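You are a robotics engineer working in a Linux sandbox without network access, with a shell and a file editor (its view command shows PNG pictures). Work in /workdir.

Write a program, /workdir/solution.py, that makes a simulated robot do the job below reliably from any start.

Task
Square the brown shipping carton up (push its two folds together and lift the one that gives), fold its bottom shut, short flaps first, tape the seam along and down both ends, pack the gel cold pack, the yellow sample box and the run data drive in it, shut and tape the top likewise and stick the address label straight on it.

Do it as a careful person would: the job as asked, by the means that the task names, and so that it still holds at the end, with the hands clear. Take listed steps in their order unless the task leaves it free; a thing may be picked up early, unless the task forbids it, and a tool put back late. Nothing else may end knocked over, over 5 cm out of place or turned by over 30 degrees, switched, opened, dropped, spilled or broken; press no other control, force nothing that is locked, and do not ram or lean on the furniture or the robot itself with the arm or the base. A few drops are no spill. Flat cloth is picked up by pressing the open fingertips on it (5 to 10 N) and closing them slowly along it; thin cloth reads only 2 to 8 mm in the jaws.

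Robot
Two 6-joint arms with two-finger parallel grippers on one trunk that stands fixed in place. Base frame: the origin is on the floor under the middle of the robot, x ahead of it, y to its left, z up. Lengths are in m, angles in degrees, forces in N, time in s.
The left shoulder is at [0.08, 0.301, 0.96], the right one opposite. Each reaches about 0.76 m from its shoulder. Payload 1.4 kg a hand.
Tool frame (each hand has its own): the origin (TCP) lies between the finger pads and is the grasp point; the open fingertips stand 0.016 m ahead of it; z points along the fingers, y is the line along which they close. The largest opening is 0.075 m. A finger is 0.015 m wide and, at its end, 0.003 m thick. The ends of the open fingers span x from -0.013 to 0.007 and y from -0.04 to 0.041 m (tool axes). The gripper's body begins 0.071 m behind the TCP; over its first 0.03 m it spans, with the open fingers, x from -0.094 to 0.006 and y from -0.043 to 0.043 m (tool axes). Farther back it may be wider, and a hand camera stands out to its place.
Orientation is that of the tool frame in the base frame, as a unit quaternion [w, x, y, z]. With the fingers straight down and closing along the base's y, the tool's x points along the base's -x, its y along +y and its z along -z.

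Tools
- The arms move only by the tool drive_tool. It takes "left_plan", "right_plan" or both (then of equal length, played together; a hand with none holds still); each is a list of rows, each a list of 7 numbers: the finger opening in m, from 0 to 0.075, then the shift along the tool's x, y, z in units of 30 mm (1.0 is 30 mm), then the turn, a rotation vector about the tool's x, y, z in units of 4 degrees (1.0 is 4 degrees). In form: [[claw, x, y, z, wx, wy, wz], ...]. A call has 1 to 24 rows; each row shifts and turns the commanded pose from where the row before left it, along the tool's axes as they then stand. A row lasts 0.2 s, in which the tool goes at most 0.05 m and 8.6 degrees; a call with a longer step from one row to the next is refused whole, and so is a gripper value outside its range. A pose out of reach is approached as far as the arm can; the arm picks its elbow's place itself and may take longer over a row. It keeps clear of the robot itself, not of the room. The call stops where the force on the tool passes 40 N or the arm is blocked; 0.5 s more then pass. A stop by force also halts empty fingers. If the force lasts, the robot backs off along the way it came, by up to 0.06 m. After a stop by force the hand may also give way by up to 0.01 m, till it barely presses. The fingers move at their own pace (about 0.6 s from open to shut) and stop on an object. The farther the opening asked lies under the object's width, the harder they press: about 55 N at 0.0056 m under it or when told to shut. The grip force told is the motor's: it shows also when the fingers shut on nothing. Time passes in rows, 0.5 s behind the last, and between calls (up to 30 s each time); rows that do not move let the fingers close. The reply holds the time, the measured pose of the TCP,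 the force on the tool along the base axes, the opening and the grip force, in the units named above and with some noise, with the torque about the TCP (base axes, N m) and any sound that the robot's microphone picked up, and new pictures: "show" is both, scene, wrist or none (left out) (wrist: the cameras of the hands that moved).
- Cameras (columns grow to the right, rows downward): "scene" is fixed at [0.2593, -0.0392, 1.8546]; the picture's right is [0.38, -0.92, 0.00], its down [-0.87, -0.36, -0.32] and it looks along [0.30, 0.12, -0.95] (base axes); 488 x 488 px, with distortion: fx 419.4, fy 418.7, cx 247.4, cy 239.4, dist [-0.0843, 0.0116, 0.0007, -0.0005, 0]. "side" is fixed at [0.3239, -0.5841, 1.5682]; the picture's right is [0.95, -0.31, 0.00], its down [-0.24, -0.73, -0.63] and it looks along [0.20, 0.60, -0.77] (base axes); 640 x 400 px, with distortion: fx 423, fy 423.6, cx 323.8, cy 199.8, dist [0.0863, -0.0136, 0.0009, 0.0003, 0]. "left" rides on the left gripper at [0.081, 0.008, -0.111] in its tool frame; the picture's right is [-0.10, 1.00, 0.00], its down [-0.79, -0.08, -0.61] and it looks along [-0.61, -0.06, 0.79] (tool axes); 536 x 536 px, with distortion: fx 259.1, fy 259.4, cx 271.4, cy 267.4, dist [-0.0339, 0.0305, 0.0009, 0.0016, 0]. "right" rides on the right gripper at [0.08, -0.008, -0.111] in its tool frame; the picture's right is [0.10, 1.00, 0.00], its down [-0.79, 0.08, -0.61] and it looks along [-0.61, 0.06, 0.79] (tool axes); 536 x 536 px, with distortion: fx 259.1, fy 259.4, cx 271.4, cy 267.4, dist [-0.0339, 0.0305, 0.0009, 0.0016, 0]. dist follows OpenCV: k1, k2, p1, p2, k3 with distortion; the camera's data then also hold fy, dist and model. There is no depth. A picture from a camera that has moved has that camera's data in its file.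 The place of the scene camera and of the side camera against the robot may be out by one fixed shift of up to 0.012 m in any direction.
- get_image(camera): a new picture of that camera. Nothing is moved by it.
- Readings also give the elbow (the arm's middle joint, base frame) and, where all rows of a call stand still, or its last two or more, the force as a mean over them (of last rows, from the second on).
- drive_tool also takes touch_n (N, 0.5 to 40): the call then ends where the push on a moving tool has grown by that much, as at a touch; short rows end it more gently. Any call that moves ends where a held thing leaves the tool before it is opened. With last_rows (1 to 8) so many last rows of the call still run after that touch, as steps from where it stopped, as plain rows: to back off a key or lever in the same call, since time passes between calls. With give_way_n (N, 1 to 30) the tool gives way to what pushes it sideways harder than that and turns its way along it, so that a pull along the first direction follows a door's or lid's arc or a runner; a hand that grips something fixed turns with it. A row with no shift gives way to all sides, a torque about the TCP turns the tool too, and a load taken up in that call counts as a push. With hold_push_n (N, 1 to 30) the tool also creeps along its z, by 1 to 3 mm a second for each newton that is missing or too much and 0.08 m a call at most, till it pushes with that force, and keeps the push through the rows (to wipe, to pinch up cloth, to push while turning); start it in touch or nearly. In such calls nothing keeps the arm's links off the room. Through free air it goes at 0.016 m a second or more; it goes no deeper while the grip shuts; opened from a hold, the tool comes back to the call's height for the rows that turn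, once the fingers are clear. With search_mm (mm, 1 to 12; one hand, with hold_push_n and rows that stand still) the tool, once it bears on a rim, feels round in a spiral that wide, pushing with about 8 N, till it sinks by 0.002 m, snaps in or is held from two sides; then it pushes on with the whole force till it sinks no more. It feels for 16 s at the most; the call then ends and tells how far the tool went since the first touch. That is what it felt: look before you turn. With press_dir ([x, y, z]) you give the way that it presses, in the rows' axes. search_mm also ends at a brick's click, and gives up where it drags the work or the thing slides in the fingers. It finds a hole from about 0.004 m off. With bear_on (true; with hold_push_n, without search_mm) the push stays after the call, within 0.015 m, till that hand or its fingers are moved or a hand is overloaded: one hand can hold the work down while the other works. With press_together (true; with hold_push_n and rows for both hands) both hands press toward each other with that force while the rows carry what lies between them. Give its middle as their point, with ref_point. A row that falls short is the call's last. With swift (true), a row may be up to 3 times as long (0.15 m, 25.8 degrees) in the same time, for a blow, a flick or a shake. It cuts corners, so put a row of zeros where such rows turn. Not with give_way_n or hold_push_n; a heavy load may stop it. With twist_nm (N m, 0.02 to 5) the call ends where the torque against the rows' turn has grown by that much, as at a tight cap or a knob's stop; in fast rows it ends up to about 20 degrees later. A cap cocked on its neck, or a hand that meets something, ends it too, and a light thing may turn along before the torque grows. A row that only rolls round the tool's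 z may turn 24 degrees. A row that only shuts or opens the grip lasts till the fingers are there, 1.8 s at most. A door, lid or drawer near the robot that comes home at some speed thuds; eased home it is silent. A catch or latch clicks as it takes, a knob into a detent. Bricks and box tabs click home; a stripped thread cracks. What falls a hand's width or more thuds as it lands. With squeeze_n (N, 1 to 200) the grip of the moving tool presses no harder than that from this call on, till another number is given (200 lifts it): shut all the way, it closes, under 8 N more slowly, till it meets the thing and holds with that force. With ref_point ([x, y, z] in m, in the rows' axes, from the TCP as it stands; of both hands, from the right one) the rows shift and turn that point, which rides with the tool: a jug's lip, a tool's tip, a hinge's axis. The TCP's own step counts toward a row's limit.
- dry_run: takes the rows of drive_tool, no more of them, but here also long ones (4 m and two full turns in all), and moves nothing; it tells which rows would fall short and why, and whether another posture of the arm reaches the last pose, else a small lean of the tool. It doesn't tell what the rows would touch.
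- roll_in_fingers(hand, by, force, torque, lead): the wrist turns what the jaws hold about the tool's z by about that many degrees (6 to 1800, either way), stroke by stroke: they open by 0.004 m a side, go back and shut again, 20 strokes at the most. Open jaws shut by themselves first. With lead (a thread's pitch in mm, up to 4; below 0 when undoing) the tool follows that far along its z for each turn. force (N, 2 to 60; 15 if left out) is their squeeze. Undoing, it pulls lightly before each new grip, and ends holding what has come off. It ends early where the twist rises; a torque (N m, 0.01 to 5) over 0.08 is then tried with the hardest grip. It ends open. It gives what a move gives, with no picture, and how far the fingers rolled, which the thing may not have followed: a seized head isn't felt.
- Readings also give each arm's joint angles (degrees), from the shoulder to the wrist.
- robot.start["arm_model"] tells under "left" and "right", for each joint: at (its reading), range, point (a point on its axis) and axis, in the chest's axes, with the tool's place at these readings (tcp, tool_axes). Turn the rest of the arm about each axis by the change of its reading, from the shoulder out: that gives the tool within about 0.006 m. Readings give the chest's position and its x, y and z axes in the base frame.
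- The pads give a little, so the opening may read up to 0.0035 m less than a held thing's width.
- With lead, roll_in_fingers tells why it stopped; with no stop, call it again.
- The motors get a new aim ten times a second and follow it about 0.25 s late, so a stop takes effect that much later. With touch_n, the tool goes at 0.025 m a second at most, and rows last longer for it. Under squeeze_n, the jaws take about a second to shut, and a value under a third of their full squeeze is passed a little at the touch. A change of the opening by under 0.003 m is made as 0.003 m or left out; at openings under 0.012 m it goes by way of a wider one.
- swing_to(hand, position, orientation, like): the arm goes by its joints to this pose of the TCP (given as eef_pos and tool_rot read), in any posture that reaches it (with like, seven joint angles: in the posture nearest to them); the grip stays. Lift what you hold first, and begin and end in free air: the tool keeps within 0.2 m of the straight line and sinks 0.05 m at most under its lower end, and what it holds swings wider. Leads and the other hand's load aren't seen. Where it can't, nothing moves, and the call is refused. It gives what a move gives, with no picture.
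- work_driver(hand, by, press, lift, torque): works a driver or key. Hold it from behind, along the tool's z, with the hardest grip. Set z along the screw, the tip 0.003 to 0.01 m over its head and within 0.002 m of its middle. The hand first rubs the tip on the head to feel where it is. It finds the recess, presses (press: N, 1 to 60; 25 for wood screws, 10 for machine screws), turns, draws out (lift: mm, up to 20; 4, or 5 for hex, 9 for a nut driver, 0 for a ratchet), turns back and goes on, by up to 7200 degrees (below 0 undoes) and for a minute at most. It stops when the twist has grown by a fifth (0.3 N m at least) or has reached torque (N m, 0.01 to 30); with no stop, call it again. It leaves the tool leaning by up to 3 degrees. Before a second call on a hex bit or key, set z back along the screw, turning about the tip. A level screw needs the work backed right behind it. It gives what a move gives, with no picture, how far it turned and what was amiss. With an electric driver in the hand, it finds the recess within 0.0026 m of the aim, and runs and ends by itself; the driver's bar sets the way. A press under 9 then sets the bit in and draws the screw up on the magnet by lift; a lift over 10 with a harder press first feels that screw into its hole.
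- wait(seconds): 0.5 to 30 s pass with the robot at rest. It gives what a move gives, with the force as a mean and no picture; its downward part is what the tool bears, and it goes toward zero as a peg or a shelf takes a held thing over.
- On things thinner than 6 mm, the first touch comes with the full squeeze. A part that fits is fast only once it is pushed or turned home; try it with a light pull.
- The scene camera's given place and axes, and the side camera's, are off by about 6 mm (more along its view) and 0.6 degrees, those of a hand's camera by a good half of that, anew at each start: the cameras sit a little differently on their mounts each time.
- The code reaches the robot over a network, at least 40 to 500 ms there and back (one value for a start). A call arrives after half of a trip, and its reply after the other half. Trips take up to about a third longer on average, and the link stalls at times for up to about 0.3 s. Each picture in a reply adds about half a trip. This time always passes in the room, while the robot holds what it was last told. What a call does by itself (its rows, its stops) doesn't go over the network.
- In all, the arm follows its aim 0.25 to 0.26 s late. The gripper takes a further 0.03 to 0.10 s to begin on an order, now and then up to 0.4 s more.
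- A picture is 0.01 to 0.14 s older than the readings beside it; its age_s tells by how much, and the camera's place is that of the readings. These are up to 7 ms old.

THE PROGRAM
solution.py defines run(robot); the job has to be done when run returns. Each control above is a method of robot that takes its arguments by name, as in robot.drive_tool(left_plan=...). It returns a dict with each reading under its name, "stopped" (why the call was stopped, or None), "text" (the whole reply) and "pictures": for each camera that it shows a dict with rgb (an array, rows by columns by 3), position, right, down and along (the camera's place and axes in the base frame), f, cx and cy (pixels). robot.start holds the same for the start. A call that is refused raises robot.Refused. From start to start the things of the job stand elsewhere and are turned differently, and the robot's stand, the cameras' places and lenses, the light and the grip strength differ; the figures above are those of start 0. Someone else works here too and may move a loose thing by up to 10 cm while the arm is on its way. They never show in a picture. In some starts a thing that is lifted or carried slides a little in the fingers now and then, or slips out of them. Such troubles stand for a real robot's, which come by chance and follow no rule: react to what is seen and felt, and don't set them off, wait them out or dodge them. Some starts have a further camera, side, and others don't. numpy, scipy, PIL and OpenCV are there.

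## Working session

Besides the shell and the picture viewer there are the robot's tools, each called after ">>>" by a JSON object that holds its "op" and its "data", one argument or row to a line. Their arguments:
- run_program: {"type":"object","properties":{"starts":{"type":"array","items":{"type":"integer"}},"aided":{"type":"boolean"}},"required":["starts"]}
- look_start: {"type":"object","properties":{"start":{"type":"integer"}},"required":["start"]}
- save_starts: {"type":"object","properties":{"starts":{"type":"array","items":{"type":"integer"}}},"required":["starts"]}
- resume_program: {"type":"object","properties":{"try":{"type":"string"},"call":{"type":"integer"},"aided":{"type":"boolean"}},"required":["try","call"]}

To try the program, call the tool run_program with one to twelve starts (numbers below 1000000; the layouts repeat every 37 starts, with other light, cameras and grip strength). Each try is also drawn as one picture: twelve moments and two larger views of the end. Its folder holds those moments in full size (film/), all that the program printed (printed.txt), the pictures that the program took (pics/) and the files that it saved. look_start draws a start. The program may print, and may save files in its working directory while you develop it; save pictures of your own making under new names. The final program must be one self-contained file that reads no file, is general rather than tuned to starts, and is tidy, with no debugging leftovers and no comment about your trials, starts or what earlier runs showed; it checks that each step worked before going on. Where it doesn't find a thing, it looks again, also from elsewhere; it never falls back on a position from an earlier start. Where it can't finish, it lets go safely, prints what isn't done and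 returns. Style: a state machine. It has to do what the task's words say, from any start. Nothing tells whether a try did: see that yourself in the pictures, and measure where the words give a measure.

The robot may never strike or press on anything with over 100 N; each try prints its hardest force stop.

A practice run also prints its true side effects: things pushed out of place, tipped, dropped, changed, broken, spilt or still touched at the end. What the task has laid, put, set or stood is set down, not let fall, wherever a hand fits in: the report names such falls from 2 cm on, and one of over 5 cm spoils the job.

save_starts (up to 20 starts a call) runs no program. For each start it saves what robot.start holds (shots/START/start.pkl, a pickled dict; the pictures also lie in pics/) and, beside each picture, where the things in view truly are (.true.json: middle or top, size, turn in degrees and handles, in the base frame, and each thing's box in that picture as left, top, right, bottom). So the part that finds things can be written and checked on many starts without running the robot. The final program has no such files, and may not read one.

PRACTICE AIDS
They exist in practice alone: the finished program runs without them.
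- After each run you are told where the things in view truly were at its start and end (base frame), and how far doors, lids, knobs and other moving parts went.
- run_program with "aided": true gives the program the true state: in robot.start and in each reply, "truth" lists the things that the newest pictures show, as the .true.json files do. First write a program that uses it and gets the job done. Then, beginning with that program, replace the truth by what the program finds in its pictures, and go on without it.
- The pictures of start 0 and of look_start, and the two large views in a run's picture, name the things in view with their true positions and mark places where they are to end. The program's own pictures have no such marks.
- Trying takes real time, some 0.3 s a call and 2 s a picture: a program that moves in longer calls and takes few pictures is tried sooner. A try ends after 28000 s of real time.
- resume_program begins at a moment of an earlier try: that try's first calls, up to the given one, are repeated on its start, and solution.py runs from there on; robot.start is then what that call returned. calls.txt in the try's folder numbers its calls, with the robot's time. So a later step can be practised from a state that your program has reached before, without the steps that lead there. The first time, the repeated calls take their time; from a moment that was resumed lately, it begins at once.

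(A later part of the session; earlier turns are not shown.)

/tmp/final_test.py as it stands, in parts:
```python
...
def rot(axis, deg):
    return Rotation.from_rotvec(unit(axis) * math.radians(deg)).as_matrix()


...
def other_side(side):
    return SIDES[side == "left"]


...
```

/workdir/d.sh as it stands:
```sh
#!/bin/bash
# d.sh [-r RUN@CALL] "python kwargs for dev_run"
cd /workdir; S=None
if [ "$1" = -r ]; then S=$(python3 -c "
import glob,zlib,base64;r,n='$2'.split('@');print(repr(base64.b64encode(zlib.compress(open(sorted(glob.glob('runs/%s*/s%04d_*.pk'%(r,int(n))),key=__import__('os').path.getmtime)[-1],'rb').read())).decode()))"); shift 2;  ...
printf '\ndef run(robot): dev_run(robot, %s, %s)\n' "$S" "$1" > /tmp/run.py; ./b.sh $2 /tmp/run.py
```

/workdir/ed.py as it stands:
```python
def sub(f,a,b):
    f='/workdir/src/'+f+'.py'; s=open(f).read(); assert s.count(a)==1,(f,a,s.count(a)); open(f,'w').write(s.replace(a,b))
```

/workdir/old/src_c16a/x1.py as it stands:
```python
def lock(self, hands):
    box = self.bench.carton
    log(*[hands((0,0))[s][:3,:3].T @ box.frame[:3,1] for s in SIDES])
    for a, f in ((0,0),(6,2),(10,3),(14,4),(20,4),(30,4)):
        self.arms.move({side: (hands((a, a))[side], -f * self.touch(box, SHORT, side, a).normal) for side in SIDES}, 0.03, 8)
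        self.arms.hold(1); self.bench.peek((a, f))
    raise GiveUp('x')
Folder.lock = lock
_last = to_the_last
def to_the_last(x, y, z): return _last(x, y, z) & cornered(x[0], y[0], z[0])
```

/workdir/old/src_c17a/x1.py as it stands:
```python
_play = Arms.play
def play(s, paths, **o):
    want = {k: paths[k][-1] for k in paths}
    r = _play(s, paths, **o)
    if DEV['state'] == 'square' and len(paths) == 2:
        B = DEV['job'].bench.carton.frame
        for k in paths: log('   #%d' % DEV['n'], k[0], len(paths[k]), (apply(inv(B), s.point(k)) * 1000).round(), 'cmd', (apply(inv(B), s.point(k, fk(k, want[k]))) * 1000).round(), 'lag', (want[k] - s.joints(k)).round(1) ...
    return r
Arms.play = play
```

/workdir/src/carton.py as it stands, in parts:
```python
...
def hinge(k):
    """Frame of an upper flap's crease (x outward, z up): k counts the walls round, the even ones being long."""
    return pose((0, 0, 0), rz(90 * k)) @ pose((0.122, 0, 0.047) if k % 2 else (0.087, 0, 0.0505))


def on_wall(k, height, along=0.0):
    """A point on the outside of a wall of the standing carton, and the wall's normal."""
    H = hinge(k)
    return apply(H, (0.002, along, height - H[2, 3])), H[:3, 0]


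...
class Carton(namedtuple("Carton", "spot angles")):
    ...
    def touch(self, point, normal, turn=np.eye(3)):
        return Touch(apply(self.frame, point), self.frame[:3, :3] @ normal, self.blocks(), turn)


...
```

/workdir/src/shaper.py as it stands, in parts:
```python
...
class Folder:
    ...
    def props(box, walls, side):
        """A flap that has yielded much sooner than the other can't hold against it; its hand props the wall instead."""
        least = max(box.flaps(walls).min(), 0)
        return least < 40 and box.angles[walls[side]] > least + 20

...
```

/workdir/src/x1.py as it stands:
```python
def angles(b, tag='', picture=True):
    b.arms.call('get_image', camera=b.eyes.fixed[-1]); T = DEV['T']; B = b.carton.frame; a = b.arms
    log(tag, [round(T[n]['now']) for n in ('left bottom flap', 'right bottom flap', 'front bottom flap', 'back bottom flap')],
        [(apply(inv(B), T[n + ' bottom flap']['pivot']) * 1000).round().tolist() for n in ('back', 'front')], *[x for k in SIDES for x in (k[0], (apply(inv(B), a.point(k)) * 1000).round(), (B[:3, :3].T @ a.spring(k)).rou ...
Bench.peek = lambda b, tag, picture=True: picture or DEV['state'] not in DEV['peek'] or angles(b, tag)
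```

>>> {"op": "resume_program", "data": {
  "try": "104_start274",
  "call": 372,
  "aided": true
}}

```text
start 274: the program ran to its end; ended at 661 s after 37 calls; force stops 0; side effects: none; picture: runs/108_start274/film.png
truly, at the start (base frame, m): brown shipping carton middle [0.516, 0.061, 0.742], turned -77.0 degrees; gel cold pack middle [0.528, 0.516, 0.757], turned -168.0 degrees; brown shipping carton inside top [0.473, 0.051, 0.828], turned -77.0 degrees; yellow sample box middle [0.537, 0.425, 0.765], turned -171.0 degrees; run data drive middle [0.546, 0.333, 0.754], turned -175.0 degrees; address label middle [0.501, -0.457, 0.821], turned -87.0 degrees; brown shipping carton front bottom flap middle [0.425, 0.04, 0.742], turned to 0.0 degrees (shut 90.0, open 0.0); brown shipping carton left bottom flap middle [0.421, 0.075, 0.749], turned to 0.0 degrees (shut 90.0, open 0.0); brown shipping carton back bottom flap middle [0.463, -0.125, 0.752], turned to 0.0 degrees (shut 90.0, open 0.0); brown shipping carton right bottom flap middle [0.475, -0.159, 0.745], turned to -0.0 degrees (shut 90.0, open 0.0); brown shipping carton left wall middle [0.508, 0.096, 0.749], turned to 2.0 degrees (shut 90.0, open 0.0); brown shipping carton back wall middle [0.554, -0.104, 0.752], turned to 178.0 degrees (shut 90.0, open 0.0); outgoing goods board middle [0.537, 0.425, 0.742], turned -174.0 degrees; brown shipping carton left top flap middle [0.596, 0.116, 0.749], turned to 0.0 degrees (shut 90.0, open 0.0); brown shipping carton front top flap middle [0.608, 0.083, 0.742], turned to 0.0 degrees (shut 90.0, open 0.0); blue tape gun middle [0.535, -0.301, 0.774], turned 13.0 degrees
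truly, at the end (base frame, m): brown shipping carton middle [0.402, -0.111, 0.876], turned -34.0 degrees; gel cold pack middle [0.528, 0.516, 0.757], turned -168.0 degrees; brown shipping carton inside top [0.45, -0.039, 0.921], turned -34.0 degrees; yellow sample box middle [0.537, 0.425, 0.765], turned -171.0 degrees; run data drive middle [0.546, 0.333, 0.754], turned -175.0 degrees; address label middle [0.501, -0.457, 0.821], turned -87.0 degrees; brown shipping carton left bottom flap middle [0.386, 0.001, 0.922], turned to 91.7 degrees (shut 90.0, open 0.0); brown shipping carton left wall middle [0.351, 0.027, 0.876], turned to 87.7 degrees (shut 90.0, open 0.0); brown shipping carton front bottom flap middle [0.42, -0.084, 0.955], turned to 50.1 degrees (shut 90.0, open 0.0); brown shipping carton back bottom flap middle [0.487, 0.005, 0.958], turned to 43.6 degrees (shut 90.0, open 0.0); brown shipping carton left top flap middle [0.351, 0.027, 0.787], turned to -0.1 degrees (shut 90.0, open 0.0); brown shipping carton back wall middle [0.503, 0.03, 0.876], turned to 92.3 degrees (shut 90.0, open 0.0); brown shipping carton right bottom flap middle [0.519, -0.083, 0.923], turned to 89.7 degrees (shut 90.0, open 0.0); brown shipping carton front top flap middle [0.402, -0.111, 0.783], turned to 0.3 degrees (shut 90.0, open 0.0); brown shipping carton back top flap middle [0.502, 0.029, 0.783], turned to 1.6 degrees (shut 90.0, open 0.0); brown shipping carton right wall middle [0.554, -0.108, 0.876], turned to 87.7 degrees (shut 90.0, open 0.0)
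truly, parts that move: brown shipping carton front bottom flap turns from 90 (shut) to 0 (open) degrees: 0 at the start, 0 to 50.3 on the way, 50.1 at the end; brown shipping carton left bottom flap turns from 90 (shut) to 0 (open) degrees: 0 at the start, 0 to 92 on the way, 91.7 at the end; brown shipping carton back bottom flap turns from 90 (shut) to 0 (open) degrees: 0 at the start, 0 to 77.9 on the way, 43.6 at the end; brown shipping carton right bottom flap turns from 90 (shut) to 0 (open) degrees: -0 at the start, -0 to 90.1 on the way, 89.7 at the end; brown shipping carton left wall turns from 90 (shut) to 0 (open) degrees: 2 at the start, 2 to 89.6 on the way, 87.7 at the end; brown shipping carton back wall turns from 90 (shut) to 0 (open) degrees: 178 at the start, 90.4 to 178 on the way, 92.3 at the end; brown shipping carton left top flap turns from 90 (shut) to 0 (open) degrees: 0 at the start, -0.1 to 0 on the way, -0.1 at the end; brown shipping carton front top flap turns from 90 (shut) to 0 (open) degrees: 0 at the start, -0.2 to 13 on the way, 0.3 at the end
```

```bash
cd /workdir; cut -c1-220 runs/108_start274/log.txt
```

```text
STATE long_flaps #372 sim 622 real 0 cpu 1
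station [0.44, -0.06, 57.0] 0.874
rating fold the flaps 1.0
glance carton p152 0.868 0.877
[10.0, 56.0] [92, 90, 50, 4] [[82.0, -12.0, 90.0], [-84.0, 5.0, 47.0]] l [80.0, -10.0, 116.0] [-2.0, 1.0, -1.0] r [-85.0, 3.0, 26.0] [1.0, 1.0, 1.0]
[8.0, 59.0] [92, 90, 50, 6] [[88.0, -12.0, 87.0], [-81.0, 5.0, 48.0]] l [82.0, -12.0, 115.0] [-6.0, -0.0, -2.0] r [-80.0, 2.0, 26.0] [7.0, -2.0, -6.0]
[9.0, 58.0] [92, 90, 50, 12] [[91.0, -13.0, 84.0], [-78.0, 4.0, 48.0]] l [81.0, -12.0, 114.0] [-8.0, 0.0, -3.0] r [-77.0, 5.0, 22.0] [10.0, -1.0, -4.0]
[11.0, 59.0] [92, 90, 50, 14] [[92.0, -12.0, 81.0], [-78.0, 4.0, 48.0]] l [81.0, -12.0, 111.0] [-10.0, 0.0, -5.0] r [-76.0, 5.0, 21.0] [12.0, -1.0, -4.0]
[12.0, 59.0] [92, 90, 50, 15] [[92.0, -12.0, 81.0], [-78.0, 4.0, 48.0]] l [80.0, -11.0, 110.0] [-12.0, -0.0, -5.0] r [-76.0, 5.0, 21.0] [13.0, -1.0, -5.0]
[16.0, 59.0] [92, 90, 50, 21] [[91.0, -13.0, 81.0], [-78.0, 5.0, 48.0]] l [76.0, -11.0, 108.0] [-13.0, 0.0, -6.0] r [-76.0, 7.0, 19.0] [13.0, -0.0, -4.0]
[25.0, 61.0] [92, 90, 50, 37] [[91.0, -13.0, 78.0], [-79.0, 5.0, 48.0]] l [70.0, -10.0, 102.0] [-12.0, 0.0, -6.0] r [-77.0, 8.0, 18.0] [13.0, -0.0, -4.0]
[34.0, 65.0] [92, 90, 50, 49] [[90.0, -13.0, 76.0], [-81.0, 5.0, 47.0]] l [65.0, -10.0, 94.0] [-12.0, 0.0, -6.0] r [-78.0, 9.0, 17.0] [12.0, -0.0, -3.0]
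[48.0, 69.0] [92, 90, 50, 66] [[86.0, -12.0, 72.0], [-84.0, 5.0, 46.0]] l [54.0, -9.0, 86.0] [-11.0, -0.0, -7.0] r [-84.0, 11.0, 13.0] [10.0, -0.0, -1.0]
[92.0, 76.0] [92, 90, 50, 75] [[112.0, -3.0, 52.0], [-61.0, 6.0, 52.0]] l [8.0, 12.0, 67.0] [-1.0, 0.0, -3.0] r [-65.0, 7.0, 37.0] [3.0, 0.0, -0.0]
[87.0, 90.0] [92, 90, 50, 78] [[119.0, -12.0, 52.0], [-54.0, -1.0, 52.0]] l [18.0, -1.0, 59.0] [1.0, -1.0, -2.0] r [-70.0, 3.0, 22.0] [3.0, -1.0, -2.0]
reached [87.356, 0.0]
SEE p167 Inverted [0.455, -0.04, 56.1] [44.0, 88.0, 50.0, 92.0] 0.84 sk -1 | in [0.45, -0.039, 0.921, 56.0] tilt 90 wall 88 b [92, 90, 50, 44] t [0, None, 0, 2]
STATE long_flaps #409 sim 659 real 70 cpu 3
station [0.46, -0.04, 57.0] 0.952
STATE take_gun #409 sim 659 real 71 cpu 4
END take_gun #409 real 71
```

```bash
cd /workdir; cp -r src old/src_c19a; PYTHONPATH=. python3 - <<'E'
from ed import sub
sub('shaper','''            return box.touch(*on_wall(walls[side], 0.037))
''','''            return box.touch(*on_wall(walls[side], 0.042))
''')
sub('shaper','''        turn = rot((box.frame @ hinge(walls[side]))[:3, 1], -0.4''','''        if self.props(box, walls, other_side(side)):
            radius = np.interp(angle, (20, 70), (0.042, 0.052))
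        turn = rot((box.frame @ hinge(walls[side]))[:3, 1], -0.4''')
sub('shaper','''(20, 70), (0.024, 0.01))''','''(20, 70), (0.02, 0.006))''')
E
grep -n "def on_wall" -B2 -A22 src/carton.py
./d.sh -r 104_start274@372 "again=12, most=5, stop=('take_gun',), peek=('long_flaps',)" src/x1.py
```

```text
14-
15-
16:def on_wall(k, height, along=0.0):
17-    """A point on the outside of a wall of the standing carton, and the wall's normal."""
18-    H = hinge(k)
19-    return apply(H, (0.002, along, height - H[2, 3])), H[:3, 0]
20-
21-
22-def on_flap(k, angle, radius):
23-    F = hinge(k) @ pose((0, 0, 0), ry(-angle))
24-    return apply(F, (0.002, 0, radius)), F[:3, 0]
25-
26-
27-class Carton(namedtuple("Carton", "spot angles")):
28-    """The carton in one of its shapes: where it is (x, y, heading) and the angles of its creases."""
29-
30-    HEIGHT = 0.0
31-
32-    @property
33-    def frame(self):
34-        return moved(on_table(self.spot), self.HEIGHT * UP)
35-
36-    def blocks(self, frame=None):
37-        frame = self.frame if frame is None else frame
38-        return [(frame @ T, size) for T, size in self.sheets()]
```

>>> {"op": "resume_program", "data": {
  "try": "104_start274",
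  "call": 372,
  "aided": true
}}

```text
start 274: the program ran to its end; ended at 729 s after 85 calls; force stops 0; side effects: none; picture: runs/109_start274/film.png
truly, at the start (base frame, m): brown shipping carton middle [0.516, 0.061, 0.742], turned -77.0 degrees; gel cold pack middle [0.528, 0.516, 0.757], turned -168.0 degrees; brown shipping carton inside top [0.473, 0.051, 0.828], turned -77.0 degrees; yellow sample box middle [0.537, 0.425, 0.765], turned -171.0 degrees; run data drive middle [0.546, 0.333, 0.754], turned -175.0 degrees; address label middle [0.501, -0.457, 0.821], turned -87.0 degrees; brown shipping carton front bottom flap middle [0.425, 0.04, 0.742], turned to 0.0 degrees (shut 90.0, open 0.0); brown shipping carton left bottom flap middle [0.421, 0.075, 0.749], turned to 0.0 degrees (shut 90.0, open 0.0); brown shipping carton back bottom flap middle [0.463, -0.125, 0.752], turned to 0.0 degrees (shut 90.0, open 0.0); brown shipping carton right bottom flap middle [0.475, -0.159, 0.745], turned to -0.0 degrees (shut 90.0, open 0.0); brown shipping carton left wall middle [0.508, 0.096, 0.749], turned to 2.0 degrees (shut 90.0, open 0.0); brown shipping carton back wall middle [0.554, -0.104, 0.752], turned to 178.0 degrees (shut 90.0, open 0.0); outgoing goods board middle [0.537, 0.425, 0.742], turned -174.0 degrees; brown shipping carton left top flap middle [0.596, 0.116, 0.749], turned to 0.0 degrees (shut 90.0, open 0.0); brown shipping carton front top flap middle [0.608, 0.083, 0.742], turned to 0.0 degrees (shut 90.0, open 0.0); blue tape gun middle [0.535, -0.301, 0.774], turned 13.0 degrees
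truly, at the end (base frame, m): brown shipping carton middle [0.375, -0.158, 0.876], turned -34.0 degrees; gel cold pack middle [0.528, 0.516, 0.757], turned -168.0 degrees; brown shipping carton inside top [0.424, -0.086, 0.921], turned -34.0 degrees; yellow sample box middle [0.537, 0.425, 0.765], turned -171.0 degrees; run data drive middle [0.546, 0.333, 0.754], turned -175.0 degrees; address label middle [0.501, -0.457, 0.821], turned -87.0 degrees; brown shipping carton front bottom flap middle [0.394, -0.13, 0.955], turned to 50.1 degrees (shut 90.0, open 0.0); brown shipping carton left bottom flap middle [0.361, -0.045, 0.922], turned to 91.8 degrees (shut 90.0, open 0.0); brown shipping carton left wall middle [0.326, -0.02, 0.876], turned to 87.7 degrees (shut 90.0, open 0.0); brown shipping carton back bottom flap middle [0.477, -0.019, 0.97], turned to 1.5 degrees (shut 90.0, open 0.0); brown shipping carton back wall middle [0.478, -0.018, 0.876], turned to 92.3 degrees (shut 90.0, open 0.0); brown shipping carton right bottom flap middle [0.493, -0.13, 0.923], turned to 89.7 degrees (shut 90.0, open 0.0); brown shipping carton left top flap middle [0.326, -0.019, 0.787], turned to -0.1 degrees (shut 90.0, open 0.0); brown shipping carton front top flap middle [0.376, -0.157, 0.783], turned to 1.2 degrees (shut 90.0, open 0.0); brown shipping carton right wall middle [0.528, -0.156, 0.876], turned to 87.7 degrees (shut 90.0, open 0.0); brown shipping carton back top flap middle [0.478, -0.017, 0.783], turned to -1.4 degrees (shut 90.0, open 0.0)
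truly, parts that move: brown shipping carton front bottom flap turns from 90 (shut) to 0 (open) degrees: 0 at the start, 0 to 50.3 on the way, 50.1 at the end; brown shipping carton left bottom flap turns from 90 (shut) to 0 (open) degrees: 0 at the start, 0 to 92 on the way, 91.8 at the end; brown shipping carton back bottom flap turns from 90 (shut) to 0 (open) degrees: 0 at the start, 0 to 7.3 on the way, 1.5 at the end; brown shipping carton right bottom flap turns from 90 (shut) to 0 (open) degrees: -0 at the start, -0 to 90.1 on the way, 89.7 at the end; brown shipping carton left wall turns from 90 (shut) to 0 (open) degrees: 2 at the start, 2 to 87.7 on the way, 87.7 at the end; brown shipping carton back wall turns from 90 (shut) to 0 (open) degrees: 178 at the start, 92.3 to 178 on the way, 92.3 at the end; brown shipping carton left top flap turns from 90 (shut) to 0 (open) degrees: 0 at the start, -0.1 to 0 on the way, -0.1 at the end; brown shipping carton front top flap turns from 90 (shut) to 0 (open) degrees: 0 at the start, -1.5 to 5.7 on the way, 1.2 at the end
```

```bash
cd /workdir; cut -c1-220 runs/109_start274/log.txt; sed -n 1,14p src/carton.py
```

```text
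STATE long_flaps #372 sim 622 real 0 cpu 1
station [0.44, -0.06, 57.0] 0.874
rating fold the flaps 1.0
glance carton p152 0.874 0.88
[7.0, 56.0] [92, 90, 50, 4] [[89.0, -2.0, 52.0], [-84.0, 4.0, 52.0]] l [92.0, -8.0, 89.0] [-4.0, -0.0, -1.0] r [-88.0, 1.0, 32.0] [4.0, 0.0, -2.0]
[12.0, 58.0] [92, 90, 50, 7] [[92.0, -3.0, 53.0], [-82.0, 4.0, 52.0]] l [92.0, -8.0, 82.0] [-7.0, -1.0, -2.0] r [-85.0, 0.0, 24.0] [7.0, 0.0, -2.0]
[16.0, 59.0] [92, 90, 50, 7] [[91.0, -3.0, 53.0], [-82.0, 4.0, 52.0]] l [92.0, -7.0, 75.0] [-9.0, -1.0, -1.0] r [-85.0, 1.0, 24.0] [9.0, 0.0, -3.0]
[24.0, 61.0] [92, 90, 50, 7] [[90.0, -3.0, 54.0], [-83.0, 4.0, 52.0]] l [92.0, -6.0, 66.0] [-10.0, -1.0, -2.0] r [-85.0, 1.0, 24.0] [11.0, 0.0, -3.0]
[32.0, 64.0] [92, 90, 50, 4] [[91.0, -3.0, 54.0], [-84.0, 4.0, 52.0]] l [93.0, -8.0, 60.0] [-11.0, -0.0, -2.0] r [-85.0, 1.0, 24.0] [12.0, 0.0, -3.0]
[43.0, 68.0] [92, 90, 50, 3] [[89.0, -4.0, 52.0], [-85.0, 4.0, 52.0]] l [91.0, -8.0, 55.0] [-12.0, -1.0, -4.0] r [-87.0, 1.0, 24.0] [12.0, 1.0, -3.0]
[53.0, 73.0] [92, 90, 50, 3] [[84.0, -4.0, 52.0], [-90.0, 4.0, 52.0]] l [87.0, -9.0, 55.0] [-13.0, -1.0, -6.0] r [-92.0, 1.0, 24.0] [13.0, 0.0, -3.0]
[65.0, 79.0] [92, 90, 50, 2] [[83.0, -4.0, 52.0], [-91.0, 5.0, 52.0]] l [84.0, -9.0, 52.0] [-13.0, -1.0, -8.0] r [-93.0, 1.0, 24.0] [13.0, 0.0, -4.0]
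[76.0, 85.0] [92, 90, 50, 2] [[80.0, -4.0, 52.0], [-93.0, 4.0, 52.0]] l [82.0, -9.0, 51.0] [-12.0, -3.0, -13.0] r [-96.0, 1.0, 23.0] [12.0, 1.0, -2.0]
[87.0, 90.0] [92, 90, 50, 2] [[78.0, -4.0, 52.0], [-95.0, 5.0, 52.0]] l [82.0, -8.0, 50.0] [-11.0, -4.0, -18.0] r [-97.0, 2.0, 23.0] [10.0, 1.0, -1.0]
reached [87.063, 0.0]
SEE p166 Inverted [0.414, -0.08, 57.885] [5.0, 81.0, 49.0, 92.0] 0.85 sk -1 | in [0.408, -0.079, 0.921, 58.0] tilt 90 wall 88 b [92, 90, 50, 1] t [0, 0, 1, -1]
STATE long_flaps #406 sim 657 real 75 cpu 3
station [0.44, -0.07, 57.0] 0.813
rating move the carton 0.778
glance carton p170 0.886 0.885
SEE p174 Inverted [0.442, -0.071, 57.558] [4.0, 90.0, 49.0, 93.0] 0.84 sk -2 | in [0.435, -0.07, 0.921, 58.0] tilt 90 wall 88 b [92, 90, 50, 1] t [0, None, 1, 0]
rating fold the flaps 1.0
glance carton p178 0.877 0.886
[6.0, 56.0] [92, 90, 50, 4] [[92.0, 2.0, 53.0], [-81.0, 6.0, 52.0]] l [94.0, -7.0, 86.0] [-5.0, -2.0, -1.0] r [-85.0, -1.0, 24.0] [1.0, 1.0, 2.0]
[16.0, 57.0] [92, 90, 50, 4] [[86.0, -3.0, 66.0], [-86.0, 5.0, 52.0]] l [88.0, -6.0, 80.0] [-6.0, -0.0, -1.0] r [-89.0, 0.0, 21.0] [2.0, 1.0, 2.0]
[25.0, 60.0] [92, 90, 50, 2] [[85.0, -4.0, 64.0], [-88.0, 6.0, 51.0]] l [88.0, -6.0, 70.0] [-8.0, -1.0, -2.0] r [-90.0, 1.0, 19.0] [3.0, 1.0, 2.0]
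[38.0, 64.0] [92, 90, 50, 2] [[81.0, -3.0, 60.0], [-92.0, 7.0, 52.0]] l [83.0, -6.0, 65.0] [-8.0, -0.0, -2.0] r [-95.0, 1.0, 16.0] [4.0, 0.0, 1.0]
[49.0, 71.0] [92, 90, 50, 2] [[77.0, -4.0, 58.0], [-96.0, 6.0, 52.0]] l [79.0, -7.0, 63.0] [-9.0, -1.0, -3.0] r [-99.0, 3.0, 15.0] [6.0, 1.0, 1.0]
[62.0, 76.0] [92, 90, 50, 2] [[76.0, -4.0, 52.0], [-98.0, 6.0, 52.0]] l [78.0, -6.0, 55.0] [-9.0, -1.0, -4.0] r [-101.0, 3.0, 16.0] [7.0, 1.0, 0.0]
[74.0, 83.0] [92, 90, 50, 1] [[75.0, -4.0, 52.0], [-99.0, 7.0, 52.0]] l [76.0, -6.0, 53.0] [-9.0, -1.0, -6.0] r [-102.0, 6.0, 16.0] [7.0, 1.0, 2.0]
[85.0, 89.0] [92, 90, 50, 2] [[73.0, -5.0, 52.0], [-101.0, 7.0, 52.0]] l [75.0, -7.0, 53.0] [-8.0, -3.0, -11.0] r [-105.0, 6.0, 16.0] [6.0, 1.0, 2.0]
[88.0, 90.0] [92, 90, 50, 3] [[71.0, -5.0, 52.0], [-102.0, 7.0, 52.0]] l [73.0, -6.0, 51.0] [-8.0, -3.0, -15.0] r [-106.0, 6.0, 17.0] [6.0, 0.0, 1.0]
reached [88.083, 0.0]
SEE p191 Inverted [0.431, -0.087, 55.761] [6.0, 90.0, 49.0, 93.0] 0.84 sk -2 | in [0.424, -0.086, 0.921, 56.0] tilt 90 wall 88 b [92, 90, 50, 2] t [0, 0, 1, -1]
STATE long_flaps #457 sim 727 real 206 cpu 7
END long_flaps #457 real 206


FLAP, TOP, END = 0.085, 0.0525, 0.124
SHORT, LONG = {"left": 1, "right": 3}, {"left": 0, "right": 2}

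# Where tape has to lie on each face of the standing carton: from, to, and the face's normal.
TAPED = {"seam": ((0, -0.115, TOP), (0, 0.115, TOP), UP)}
TAPED.update({side + " end": ((0, y * END, TOP - 0.016), (0, y * END, TOP - 0.045), (0, y, 0)) for side, y in SIGN.items()})


def hinge(k):
    """Frame of an upper flap's crease (x outward, z up): k counts the walls round, the even ones being long."""
    return pose((0, 0, 0), rz(90 * k)) @ pose((0.122, 0, 0.047) if k % 2 else (0.087, 0, 0.0505))
```

```bash
cd /workdir; PYTHONPATH=. python3 - <<'E'
from ed import sub
sub('shaper','''np.interp(angle, (20, 70), (0.042, 0.052))''','''0.05''')
sub('shaper','''            dips = angles - 10 if bending.all() else np.maximum(bending * np.interp(angles, (0, 40, 70, 160), (15, 42, 60, 150)), 20)
''','''            dips = bending * (angles - 10)
''')
sub('shaper','''-0.015, 0.025 * bending.all())''','''-0.015, 0.025)''')
sub('shaper','''A prop keeps ahead of the bending hand, and both bear down as well, or the carton would tip over it.''','''A prop keeps ahead of the bending hand, or the carton would tip over it.''')
sub('shaper','''on_wall(walls[side], 0.042)''','''on_wall(walls[side], 0.038)''')
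E
./d.sh -r 104_start274@372 "again=12, most=5, stop=('take_gun',), peek=('long_flaps',)" src/x1.py
```

```text
(no output)
```

>>> {"op": "resume_program", "data": {
  "try": "104_start274",
  "call": 372,
  "aided": true
}}

```text
start 274: the program ran to its end; ended at 743 s after 104 calls; force stops 0; side effects: none; picture: runs/110_start274/film.png
truly, at the start (base frame, m): brown shipping carton middle [0.516, 0.061, 0.742], turned -77.0 degrees; gel cold pack middle [0.528, 0.516, 0.757], turned -168.0 degrees; brown shipping carton inside top [0.473, 0.051, 0.828], turned -77.0 degrees; yellow sample box middle [0.537, 0.425, 0.765], turned -171.0 degrees; run data drive middle [0.546, 0.333, 0.754], turned -175.0 degrees; address label middle [0.501, -0.457, 0.821], turned -87.0 degrees; brown shipping carton front bottom flap middle [0.425, 0.04, 0.742], turned to 0.0 degrees (shut 90.0, open 0.0); brown shipping carton left bottom flap middle [0.421, 0.075, 0.749], turned to 0.0 degrees (shut 90.0, open 0.0); brown shipping carton back bottom flap middle [0.463, -0.125, 0.752], turned to 0.0 degrees (shut 90.0, open 0.0); brown shipping carton right bottom flap middle [0.475, -0.159, 0.745], turned to -0.0 degrees (shut 90.0, open 0.0); brown shipping carton left wall middle [0.508, 0.096, 0.749], turned to 2.0 degrees (shut 90.0, open 0.0); brown shipping carton back wall middle [0.554, -0.104, 0.752], turned to 178.0 degrees (shut 90.0, open 0.0); outgoing goods board middle [0.537, 0.425, 0.742], turned -174.0 degrees; brown shipping carton left top flap middle [0.596, 0.116, 0.749], turned to 0.0 degrees (shut 90.0, open 0.0); brown shipping carton front top flap middle [0.608, 0.083, 0.742], turned to 0.0 degrees (shut 90.0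, open 0.0); blue tape gun middle [0.535, -0.301, 0.774], turned 13.0 degrees
truly, at the end (base frame, m): brown shipping carton middle [0.405, -0.11, 0.876], turned -31.0 degrees; gel cold pack middle [0.528, 0.516, 0.757], turned -168.0 degrees; brown shipping carton inside top [0.45, -0.036, 0.921], turned -31.0 degrees; yellow sample box middle [0.537, 0.425, 0.765], turned -171.0 degrees; run data drive middle [0.546, 0.333, 0.754], turned -175.0 degrees; address label middle [0.501, -0.457, 0.821], turned -87.0 degrees; brown shipping carton left bottom flap middle [0.381, 0.007, 0.922], turned to 91.8 degrees (shut 90.0, open 0.0); brown shipping carton left wall middle [0.344, 0.028, 0.876], turned to 91.3 degrees (shut 90.0, open 0.0); brown shipping carton back bottom flap middle [0.486, 0.033, 0.969], turned to 12.2 degrees (shut 90.0, open 0.0); brown shipping carton front bottom flap middle [0.417, -0.09, 0.964], turned to 32.0 degrees (shut 90.0, open 0.0); brown shipping carton back wall middle [0.491, 0.041, 0.876], turned to 88.7 degrees (shut 90.0, open 0.0); brown shipping carton left top flap middle [0.344, 0.028, 0.786], turned to -0.1 degrees (shut 90.0, open 0.0); brown shipping carton right bottom flap middle [0.515, -0.076, 0.923], turned to 90.0 degrees (shut 90.0, open 0.0); brown shipping carton back top flap middle [0.489, 0.037, 0.783], turned to 5.3 degrees (shut 90.0, open 0.0); brown shipping carton front top flap middle [0.407, -0.108, 0.783], turned to 3.6 degrees (shut 90.0, open 0.0); brown shipping carton right wall middle [0.553, -0.097, 0.876], turned to 91.3 degrees (shut 90.0, open 0.0)
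truly, parts that move: brown shipping carton front bottom flap turns from 90 (shut) to 0 (open) degrees: 0 at the start, 0 to 68.9 on the way, 32 at the end; brown shipping carton left bottom flap turns from 90 (shut) to 0 (open) degrees: 0 at the start, 0 to 92.1 on the way, 91.8 at the end; brown shipping carton back bottom flap turns from 90 (shut) to 0 (open) degrees: 0 at the start, -3.3 to 90.4 on the way, 12.2 at the end; brown shipping carton right bottom flap turns from 90 (shut) to 0 (open) degrees: -0 at the start, -0 to 91.1 on the way, 90 at the end; brown shipping carton left wall turns from 90 (shut) to 0 (open) degrees: 2 at the start, 2 to 91.4 on the way, 91.3 at the end; brown shipping carton back wall turns from 90 (shut) to 0 (open) degrees: 178 at the start, 88.6 to 178 on the way, 88.7 at the end; brown shipping carton left top flap turns from 90 (shut) to 0 (open) degrees: 0 at the start, -0.1 to 0 on the way, -0.1 at the end; brown shipping carton front top flap turns from 90 (shut) to 0 (open) degrees: 0 at the start, -5.1 to 14.3 on the way, 3.6 at the end
```

```bash
cd /workdir; cut -c1-220 runs/110_start274/log.txt
```

```text
STATE long_flaps #372 sim 622 real 0 cpu 1
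station [0.44, -0.06, 57.0] 0.874
rating fold the flaps 1.0
glance carton p152 0.87 0.884
[5.0, 56.0] [92, 90, 50, 4] [[89.0, -6.0, 83.0], [-81.0, 5.0, 49.0]] l [89.0, -8.0, 99.0] [-4.0, -0.0, -1.0] r [-81.0, 2.0, 24.0] [5.0, -0.0, -1.0]
[9.0, 57.0] [92, 90, 50, 5] [[86.0, -4.0, 83.0], [-84.0, 7.0, 49.0]] l [85.0, -6.0, 102.0] [-7.0, -1.0, -2.0] r [-83.0, 3.0, 25.0] [6.0, -0.0, -0.0]
[13.0, 59.0] [92, 90, 50, 6] [[85.0, -3.0, 82.0], [-86.0, 8.0, 49.0]] l [81.0, -6.0, 100.0] [-10.0, -2.0, -3.0] r [-85.0, 5.0, 25.0] [8.0, -0.0, 1.0]
[19.0, 60.0] [92, 90, 50, 8] [[81.0, -3.0, 82.0], [-89.0, 9.0, 48.0]] l [76.0, -6.0, 101.0] [-11.0, -1.0, -4.0] r [-88.0, 6.0, 25.0] [9.0, 0.0, 1.0]
[23.0, 62.0] [92, 90, 50, 8] [[78.0, -5.0, 80.0], [-92.0, 11.0, 48.0]] l [74.0, -8.0, 94.0] [-13.0, -1.0, -5.0] r [-92.0, 7.0, 26.0] [11.0, -0.0, 1.0]
[28.0, 64.0] [92, 90, 50, 7] [[76.0, -7.0, 74.0], [-94.0, 12.0, 50.0]] l [76.0, -8.0, 83.0] [-14.0, 0.0, -5.0] r [-93.0, 9.0, 27.0] [12.0, -0.0, 1.0]
[30.0, 66.0] [92, 90, 50, 6] [[76.0, -8.0, 73.0], [-94.0, 12.0, 50.0]] l [76.0, -10.0, 81.0] [-15.0, 0.0, -5.0] r [-93.0, 9.0, 28.0] [12.0, 0.0, 3.0]
[33.0, 67.0] [92, 90, 50, 7] [[72.0, -11.0, 70.0], [-97.0, 15.0, 50.0]] l [71.0, -11.0, 86.0] [-15.0, 1.0, -4.0] r [-97.0, 13.0, 28.0] [13.0, -0.0, 2.0]
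[37.0, 69.0] [92, 90, 50, 12] [[69.0, -15.0, 68.0], [-101.0, 18.0, 51.0]] l [63.0, -15.0, 91.0] [-13.0, 2.0, -5.0] r [-101.0, 17.0, 29.0] [13.0, -1.0, 4.0]
[43.0, 71.0] [92, 90, 50, 10] [[64.0, -19.0, 68.0], [-104.0, 21.0, 51.0]] l [62.0, -17.0, 85.0] [-13.0, 2.0, -5.0] r [-104.0, 19.0, 32.0] [14.0, -1.0, 3.0]
[49.0, 73.0] [92, 90, 50, 9] [[69.0, -22.0, 58.0], [-99.0, 23.0, 52.0]] l [68.0, -20.0, 72.0] [-13.0, 2.0, -4.0] r [-101.0, 24.0, 41.0] [15.0, -3.0, 0.0]
[51.0, 76.0] [92, 90, 50, 9] [[77.0, -24.0, 52.0], [-91.0, 21.0, 52.0]] l [77.0, -23.0, 66.0] [-13.0, 2.0, -5.0] r [-93.0, 21.0, 49.0] [15.0, -3.0, -1.0]
[53.0, 78.0] [92, 90, 50, 8] [[79.0, -27.0, 52.0], [-88.0, 21.0, 52.0]] l [79.0, -26.0, 65.0] [-14.0, 1.0, -7.0] r [-88.0, 26.0, 33.0] [16.0, -4.0, -1.0]
[57.0, 79.0] [92, 90, 50, 8] [[79.0, -27.0, 52.0], [-88.0, 21.0, 52.0]] l [79.0, -26.0, 63.0] [-14.0, 1.0, -9.0] r [-88.0, 29.0, 29.0] [16.0, -3.0, 0.0]
[65.0, 81.0] [92, 90, 50, 4] [[78.0, -28.0, 52.0], [-88.0, 21.0, 52.0]] l [80.0, -27.0, 57.0] [-14.0, 2.0, -9.0] r [-88.0, 30.0, 26.0] [16.0, -4.0, -1.0]
[77.0, 85.0] [92, 90, 50, 6] [[79.0, -28.0, 52.0], [-87.0, 20.0, 52.0]] l [82.0, -27.0, 50.0] [-13.0, -0.0, -11.0] r [-87.0, 29.0, 32.0] [15.0, -3.0, -0.0]
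[88.0, 90.0] [92, 90, 50, 10] [[80.0, -29.0, 52.0], [-87.0, 20.0, 52.0]] l [83.0, -28.0, 50.0] [-12.0, -2.0, -16.0] r [-87.0, 28.0, 34.0] [15.0, -3.0, -0.0]
reached [87.529, 0.0]
SEE p173 Inverted [0.412, -0.08, 56.878] [5.0, 81.0, 49.0, 92.0] 0.84 sk -1 | in [0.406, -0.079, 0.921, 57.0] tilt 90 wall 88 b [92, 90, 50, 1] t [0, 0, 1, 1]
STATE long_flaps #420 sim 668 real 101 cpu 3
station [0.44, -0.07, 57.0] 0.813
rating move the carton 0.825
glance carton p177 0.878 0.876
SEE p181 Inverted [0.44, -0.07, 57.608] [4.0, 90.0, 49.0, 93.0] 0.85 sk -2 | in [0.433, -0.068, 0.921, 58.0] tilt 90 wall 88 b [92, 90, 50, 1] t [0, None, 1, 1]
rating fold the flaps 1.0
glance carton p185 0.87 0.885
[7.0, 56.0] [92, 90, 50, 5] [[89.0, -4.0, 75.0], [-83.0, 7.0, 51.0]] l [87.0, -8.0, 102.0] [-3.0, -0.0, -1.0] r [-85.0, -1.0, 23.0] [2.0, 1.0, 1.0]
[11.0, 57.0] [92, 90, 50, 5] [[84.0, -3.0, 75.0], [-86.0, 10.0, 51.0]] l [83.0, -7.0, 100.0] [-6.0, -1.0, -2.0] r [-89.0, 2.0, 24.0] [5.0, -0.0, -0.0]
[14.0, 58.0] [92, 90, 50, 8] [[85.0, -3.0, 70.0], [-87.0, 11.0, 51.0]] l [81.0, -5.0, 100.0] [-8.0, -1.0, -3.0] r [-88.0, 3.0, 26.0] [5.0, 1.0, 2.0]
[21.0, 59.0] [92, 90, 50, 12] [[81.0, -2.0, 66.0], [-92.0, 15.0, 51.0]] l [74.0, -3.0, 100.0] [-10.0, -1.0, -4.0] r [-94.0, 7.0, 26.0] [8.0, -1.0, 0.0]
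[23.0, 63.0] [92, 90, 50, 13] [[83.0, -1.0, 64.0], [-90.0, 15.0, 52.0]] l [77.0, -6.0, 89.0] [-12.0, -1.0, -4.0] r [-91.0, 6.0, 31.0] [11.0, -0.0, 0.0]
[27.0, 63.0] [92, 90, 50, 30] [[84.0, 0.0, 62.0], [-88.0, 14.0, 52.0]] l [70.0, -7.0, 96.0] [-13.0, -0.0, -5.0] r [-90.0, 6.0, 33.0] [12.0, -0.0, 1.0]
[38.0, 65.0] [92, 90, 50, 54] [[96.0, 2.0, 52.0], [-77.0, 14.0, 52.0]] l [66.0, -4.0, 82.0] [-13.0, 0.0, -4.0] r [-81.0, 5.0, 41.0] [12.0, 0.0, 2.0]
[91.0, 71.0] [92, 90, 50, 64] [[99.0, 24.0, 52.0], [-75.0, 14.0, 52.0]] l [4.0, 20.0, 83.0] [-1.0, 0.0, -3.0] r [-29.0, 2.0, 99.0] [-1.0, 0.0, 1.0]
[73.0, 85.0] [92, 90, 68, 67] [[123.0, 14.0, 51.0], [-50.0, -3.0, 52.0]] l [30.0, 4.0, 75.0] [-0.0, -2.0, -5.0] r [3.0, -13.0, 78.0] [7.0, -3.0, -10.0]
[72.0, 89.0] [92, 90, 68, 68] [[138.0, 14.0, 49.0], [-35.0, -4.0, 52.0]] l [45.0, 4.0, 72.0] [-3.0, -4.0, -9.0] r [20.0, -12.0, 78.0] [8.0, -2.0, -8.0]
[73.0, 88.0] [92, 90, 69, 68] [[141.0, 15.0, 48.0], [-31.0, -4.0, 52.0]] l [48.0, 5.0, 70.0] [-5.0, -4.0, -12.0] r [30.0, -13.0, 80.0] [11.0, -2.0, -8.0]
[93.0, 89.0] [92, 90, 69, 85] [[132.0, 17.0, 51.0], [-41.0, -2.0, 52.0]] l [34.0, 6.0, 53.0] [-2.0, -0.0, -12.0] r [49.0, -5.0, 90.0] [3.0, 0.0, -3.0]
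reached [93.372, 0.0]
SEE p201 Inverted [0.452, -0.033, 58.537] [15.0, 89.0, 30.0, 93.0] 0.79 sk 2 | in [0.45, -0.036, 0.921, 59.0] tilt 90 wall 91 b [92, 90, 32, 12] t [0, None, 4, 5]
STATE long_flaps #476 sim 740 real 227 cpu 7
END long_flaps #476 real 227
```

```bash
cd /workdir; cp old/src_c19a/shaper.py src/shaper.py; PYTHONPATH=. python3 - <<'E'
from ed import sub
sub('shaper','''        turn = rot((box.frame @ hinge(walls[side]))[:3, 1], -0.4''','''        if self.props(box, walls, other_side(side)):
            radius = np.interp(angle, (0, 25, 70), (0.072, 0.076, 0.055))
        turn = rot((box.frame @ hinge(walls[side]))[:3, 1], -0.4''')
sub('shaper','''(20, 70), (0.024, 0.01))''','''(20, 60), (0.024, 0.004))''')
sub('shaper','''on_wall(walls[side], 0.037)''','''on_wall(walls[side], 0.033)''')
E
ls runs/104_start274 | head -30; cut -c1-160 runs/104_start274/log.txt | tail -50
./d.sh -r 104_start274@372 "again=12, most=5, stop=('take_gun',), peek=('long_flaps',)" src/x1.py
```

```text
calls.txt
film
film.png
log.txt
p001_left.pkl
p001_left.png
p002_right.pkl
p002_right.png
p003_scene.pkl
p003_scene.png
p004_side.pkl
p004_side.png
p005_left.pkl
p005_left.png
p006_left.pkl
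p006_left.png
p007_left.pkl
p007_left.png
p008_left.pkl
p008_left.png
p009_left.pkl
p009_left.png
p010_left.pkl
p010_left.png
p011_right.pkl
p011_right.png
p012_right.pkl
p012_right.png
p013_right.pkl
p013_right.png
STATE long_flaps #342 sim 582 real 1061 cpu 25
station [0.45, -0.04, 60.0] 0.95
rating fold the flaps 1.0
glance carton p143 0.876 0.883
   [10.0, 57.0] l [80.0, -6.0, 115.0] [-3.0, -0.0, -1.0] r [-94.0, 1.0, 26.0] [3.0, -0.0, -1.0]
   [21.0, 61.0] l [66.0, -4.0, 120.0] [-4.0, 0.0, -2.0] r [-95.0, 2.0, 23.0] [3.0, 0.0, 0.0]
   [21.0, 64.0] l [66.0, -8.0, 112.0] [-6.0, -0.0, -3.0] r [-97.0, 2.0, 22.0] [4.0, -0.0, -0.0]
   [27.0, 64.0] l [61.0, -5.0, 110.0] [-7.0, -1.0, -3.0] r [-102.0, 2.0, 21.0] [7.0, -0.0, -1.0]
   [28.0, 67.0] l [61.0, -5.0, 104.0] [-10.0, -2.0, -5.0] r [-102.0, 2.0, 21.0] [8.0, -0.0, -0.0]
   [33.0, 68.0] l [57.0, -4.0, 103.0] [-12.0, -1.0, -5.0] r [-106.0, 3.0, 21.0] [10.0, 0.0, 0.0]
   [35.0, 69.0] l [57.0, -5.0, 98.0] [-14.0, -2.0, -6.0] r [-107.0, 2.0, 21.0] [11.0, 1.0, 1.0]
   [36.0, 71.0] l [55.0, -5.0, 98.0] [-15.0, -1.0, -7.0] r [-108.0, 3.0, 21.0] [11.0, 1.0, 2.0]
   [38.0, 71.0] l [53.0, -4.0, 98.0] [-15.0, -1.0, -7.0] r [-110.0, 4.0, 20.0] [12.0, 1.0, 2.0]
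   [42.0, 72.0] l [49.0, -4.0, 98.0] [-14.0, -0.0, -7.0] r [-115.0, 6.0, 19.0] [13.0, 1.0, 2.0]
   [46.0, 74.0] l [48.0, -9.0, 92.0] [-14.0, 0.0, -7.0] r [-118.0, 10.0, 20.0] [12.0, 1.0, 4.0]
   [56.0, 75.0] l [54.0, -9.0, 73.0] [-14.0, 1.0, -6.0] r [-118.0, 11.0, 27.0] [13.0, 0.0, 3.0]
   [75.0, 81.0] l [61.0, -14.0, 53.0] [-13.0, 0.0, -6.0] r [-114.0, 14.0, 31.0] [13.0, -1.0, 2.0]
   [86.0, 89.0] l [64.0, -14.0, 52.0] [-12.0, -4.0, -12.0] r [-111.0, 14.0, 30.0] [15.0, -1.0, -0.0]
   [88.0, 90.0] l [65.0, -13.0, 51.0] [-12.0, -4.0, -18.0] r [-110.0, 14.0, 31.0] [15.0, -1.0, 1.0]
   folded l [65.0, -13.0, 50.0] [-12.0, -4.0, -17.0] r [-110.0, 14.0, 31.0] [15.0, -1.0, 1.0] p144 in [0.429, -0.057, 0.921, 52.0] tilt 90 wall 88 b [92, 90, 50
reached [87.723, 0.0]
SEE p148 Inverted [0.427, -0.063, 58.038] [4.0, 88.0, 50.0, 93.0] 0.81 sk -1 | in [0.421, -0.063, 0.921, 59.0] tilt 90 wall 88 b [92, 90, 50, 2] t [0, 0, 1, 1]
!! standing left [3.516, 88.354, 50.005, 92.703]
STATE long_flaps #372 sim 620 real 1152 cpu 27
station [0.44, -0.06, 57.0] 0.874
rating fold the flaps 1.0
glance carton p152 0.867 0.875
   [10.0, 56.0] l [80.0, -8.0, 116.0] [-3.0, 0.0, -1.0] r [-90.0, 2.0, 29.0] [6.0, -1.0, -4.0]
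   [16.0, 59.0] l [72.0, -7.0, 116.0] [-5.0, -0.0, -2.0] r [-89.0, 4.0, 26.0] [7.0, -1.0, -2.0]
   [16.0, 61.0] l [70.0, -8.0, 118.0] [-7.0, -0.0, -3.0] r [-89.0, 4.0, 26.0] [8.0, -1.0, -2.0]
   [19.0, 61.0] l [68.0, -8.0, 117.0] [-9.0, 0.0, -4.0] r [-90.0, 4.0, 25.0] [10.0, -1.0, -2.0]
   [21.0, 62.0] l [66.0, -9.0, 115.0] [-11.0, 0.0, -6.0] r [-90.0, 4.0, 26.0] [12.0, -1.0, -3.0]
   [24.0, 63.0] l [63.0, -8.0, 112.0] [-14.0, -0.0, -7.0] r [-90.0, 4.0, 25.0] [14.0, -2.0, -3.0]
   [23.0, 65.0] l [63.0, -8.0, 113.0] [-14.0, 1.0, -7.0] r [-90.0, 4.0, 26.0] [16.0, -2.0, -3.0]
   [24.0, 64.0] l [63.0, -8.0, 113.0] [-14.0, 2.0, -7.0] r [-90.0, 4.0, 26.0] [18.0, -2.0, -3.0]
   [23.0, 64.0] l [63.0, -8.0, 113.0] [-14.0, 1.0, -7.0] r [-90.0, 4.0, 26.0] [19.0, -2.0, -3.0]
   [23.0, 64.0] l [63.0, -8.0, 113.0] [-14.0, 2.0, -7.0] r [-90.0, 3.0, 25.0] [19.0, -2.0, -3.0]
   [23.0, 64.0] l [63.0, -8.0, 113.0] [-14.0, 1.0, -7.0] r [-89.0, 4.0, 25.0] [19.0, -2.0, -3.0]
   [23.0, 64.0] l [63.0, -8.0, 113.0] [-14.0, 1.0, -7.0] r [-89.0, 4.0, 25.0] [18.0, -2.0, -3.0]
   [23.0, 64.0] l [63.0, -8.0, 114.0] [-14.0, 1.0, -7.0] r [-89.0, 4.0, 25.0] [18.0, -2.0, -3.0]
   [23.0, 64.0] l [63.0, -8.0, 114.0] [-14.0, 1.0, -7.0] r [-89.0, 4.0, 25.0] [18.0, -2.0, -3.0]
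   [23.0, 64.0] l [63.0, -8.0, 114.0] [-14.0, 1.0, -7.0] r [-89.0, 4.0, 25.0] [18.0, -2.0, -3.0]
   [23.0, 64.0] l [63.0, -9.0, 114.0] [-14.0, 1.0, -7.0] r [-89.0, 4.0, 25.0] [18.0, -2.0, -3.0]
   [23.0, 64.0] l [63.0, -8.0, 114.0] [-14.0, 1.0, -7.0] r [-89.0, 4.0, 25.0] [18.0, -2.0, -3.0]
   [23.0, 64.0] l [63.0, -9.0, 113.0] [-14.0, 1.0, -7.0] r [-89.0, 4.0, 25.0] [18.0, -2.0, -3.0]
   folded l [63.0, -9.0, 113.0] [-14.0, 1.0, -7.0] r [-89.0, 4.0, 25.0] [18.0, -2.0, -3.0] p153 in [0.421, -0.068, 0.937, 56.0] tilt 74 wall 88 b [92, 90, 50, 1
reached [23.281, 0.0]
SEE p157 Inverted [0.449, -0.032, 56.113] [4.0, 83.0, 50.0, 92.0] 0.82 sk -1 | in [0.443, -0.031, 0.921, 56.0] tilt 90 wall 88 b [92, 90, 50, 2] t [0, None, 2, 
STATE long_flaps #405 sim 660 real 1247 cpu 29
END long_flaps #405 real 1247
```

>>> {"op": "resume_program", "data": {
  "try": "104_start274",
  "call": 372,
  "aided": true
}}

```text
start 274: the program ran to its end; ended at 716 s after 92 calls; force stops 0; side effects: none; picture: runs/111_start274/film.png
truly, at the start (base frame, m): brown shipping carton middle [0.516, 0.061, 0.742], turned -77.0 degrees; gel cold pack middle [0.528, 0.516, 0.757], turned -168.0 degrees; brown shipping carton inside top [0.473, 0.051, 0.828], turned -77.0 degrees; yellow sample box middle [0.537, 0.425, 0.765], turned -171.0 degrees; run data drive middle [0.546, 0.333, 0.754], turned -175.0 degrees; address label middle [0.501, -0.457, 0.821], turned -87.0 degrees; brown shipping carton front bottom flap middle [0.425, 0.04, 0.742], turned to 0.0 degrees (shut 90.0, open 0.0); brown shipping carton left bottom flap middle [0.421, 0.075, 0.749], turned to 0.0 degrees (shut 90.0, open 0.0); brown shipping carton back bottom flap middle [0.463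, -0.125, 0.752], turned to 0.0 degrees (shut 90.0, open 0.0); brown shipping carton right bottom flap middle [0.475, -0.159, 0.745], turned to -0.0 degrees (shut 90.0, open 0.0); brown shipping carton left wall middle [0.508, 0.096, 0.749], turned to 2.0 degrees (shut 90.0, open 0.0); brown shipping carton back wall middle [0.554, -0.104, 0.752], turned to 178.0 degrees (shut 90.0, open 0.0); outgoing goods board middle [0.537, 0.425, 0.742], turned -174.0 degrees; brown shipping carton left top flap middle [0.596, 0.116, 0.749], turned to 0.0 degrees (shut 90.0, open 0.0); brown shipping carton front top flap middle [0.608, 0.083, 0.742], turned to 0.0 degrees (shut 90.0, open 0.0); blue tape gun middle [0.535, -0.301, 0.774], turned 13.0 degrees
truly, at the end (base frame, m): brown shipping carton middle [0.414, -0.094, 0.876], turned -33.0 degrees; gel cold pack middle [0.528, 0.516, 0.757], turned -168.0 degrees; yellow sample box middle [0.537, 0.425, 0.765], turned -171.0 degrees; run data drive middle [0.546, 0.333, 0.754], turned -175.0 degrees; address label middle [0.501, -0.457, 0.821], turned -87.0 degrees; brown shipping carton left bottom flap middle [0.398, 0.019, 0.922], turned to 91.7 degrees (shut 90.0, open 0.0); brown shipping carton left wall middle [0.363, 0.044, 0.876], turned to 87.7 degrees (shut 90.0, open 0.0); brown shipping carton front bottom flap middle [0.432, -0.066, 0.955], turned to 50.6 degrees (shut 90.0, open 0.0); brown shipping carton back bottom flap middle [0.497, 0.02, 0.955], turned to 49.6 degrees (shut 90.0, open 0.0); brown shipping carton back wall middle [0.515, 0.047, 0.876], turned to 92.3 degrees (shut 90.0, open 0.0); brown shipping carton left top flap middle [0.363, 0.044, 0.787], turned to -0.1 degrees (shut 90.0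, open 0.0); brown shipping carton right bottom flap middle [0.531, -0.065, 0.923], turned to 89.7 degrees (shut 90.0, open 0.0); brown shipping carton front top flap middle [0.414, -0.093, 0.783], turned to 0.8 degrees (shut 90.0, open 0.0); brown shipping carton back top flap middle [0.514, 0.047, 0.783], turned to 1.3 degrees (shut 90.0, open 0.0); brown shipping carton right wall middle [0.566, -0.09, 0.876], turned to 87.7 degrees (shut 90.0, open 0.0)
truly, parts that move: brown shipping carton front bottom flap turns from 90 (shut) to 0 (open) degrees: 0 at the start, 0 to 56.7 on the way, 50.6 at the end; brown shipping carton left bottom flap turns from 90 (shut) to 0 (open) degrees: 0 at the start, 0 to 92 on the way, 91.7 at the end; brown shipping carton back bottom flap turns from 90 (shut) to 0 (open) degrees: 0 at the start, 0 to 87.6 on the way, 49.6 at the end; brown shipping carton right bottom flap turns from 90 (shut) to 0 (open) degrees: -0 at the start, -0 to 90.1 on the way, 89.7 at the end; brown shipping carton left wall turns from 90 (shut) to 0 (open) degrees: 2 at the start, 2 to 89.6 on the way, 87.7 at the end; brown shipping carton back wall turns from 90 (shut) to 0 (open) degrees: 178 at the start, 90.4 to 178 on the way, 92.3 at the end; brown shipping carton left top flap turns from 90 (shut) to 0 (open) degrees: 0 at the start, -0.1 to 0 on the way, -0.1 at the end; brown shipping carton front top flap turns from 90 (shut) to 0 (open) degrees: 0 at the start, -0.9 to 3.6 on the way, 0.8 at the end
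```

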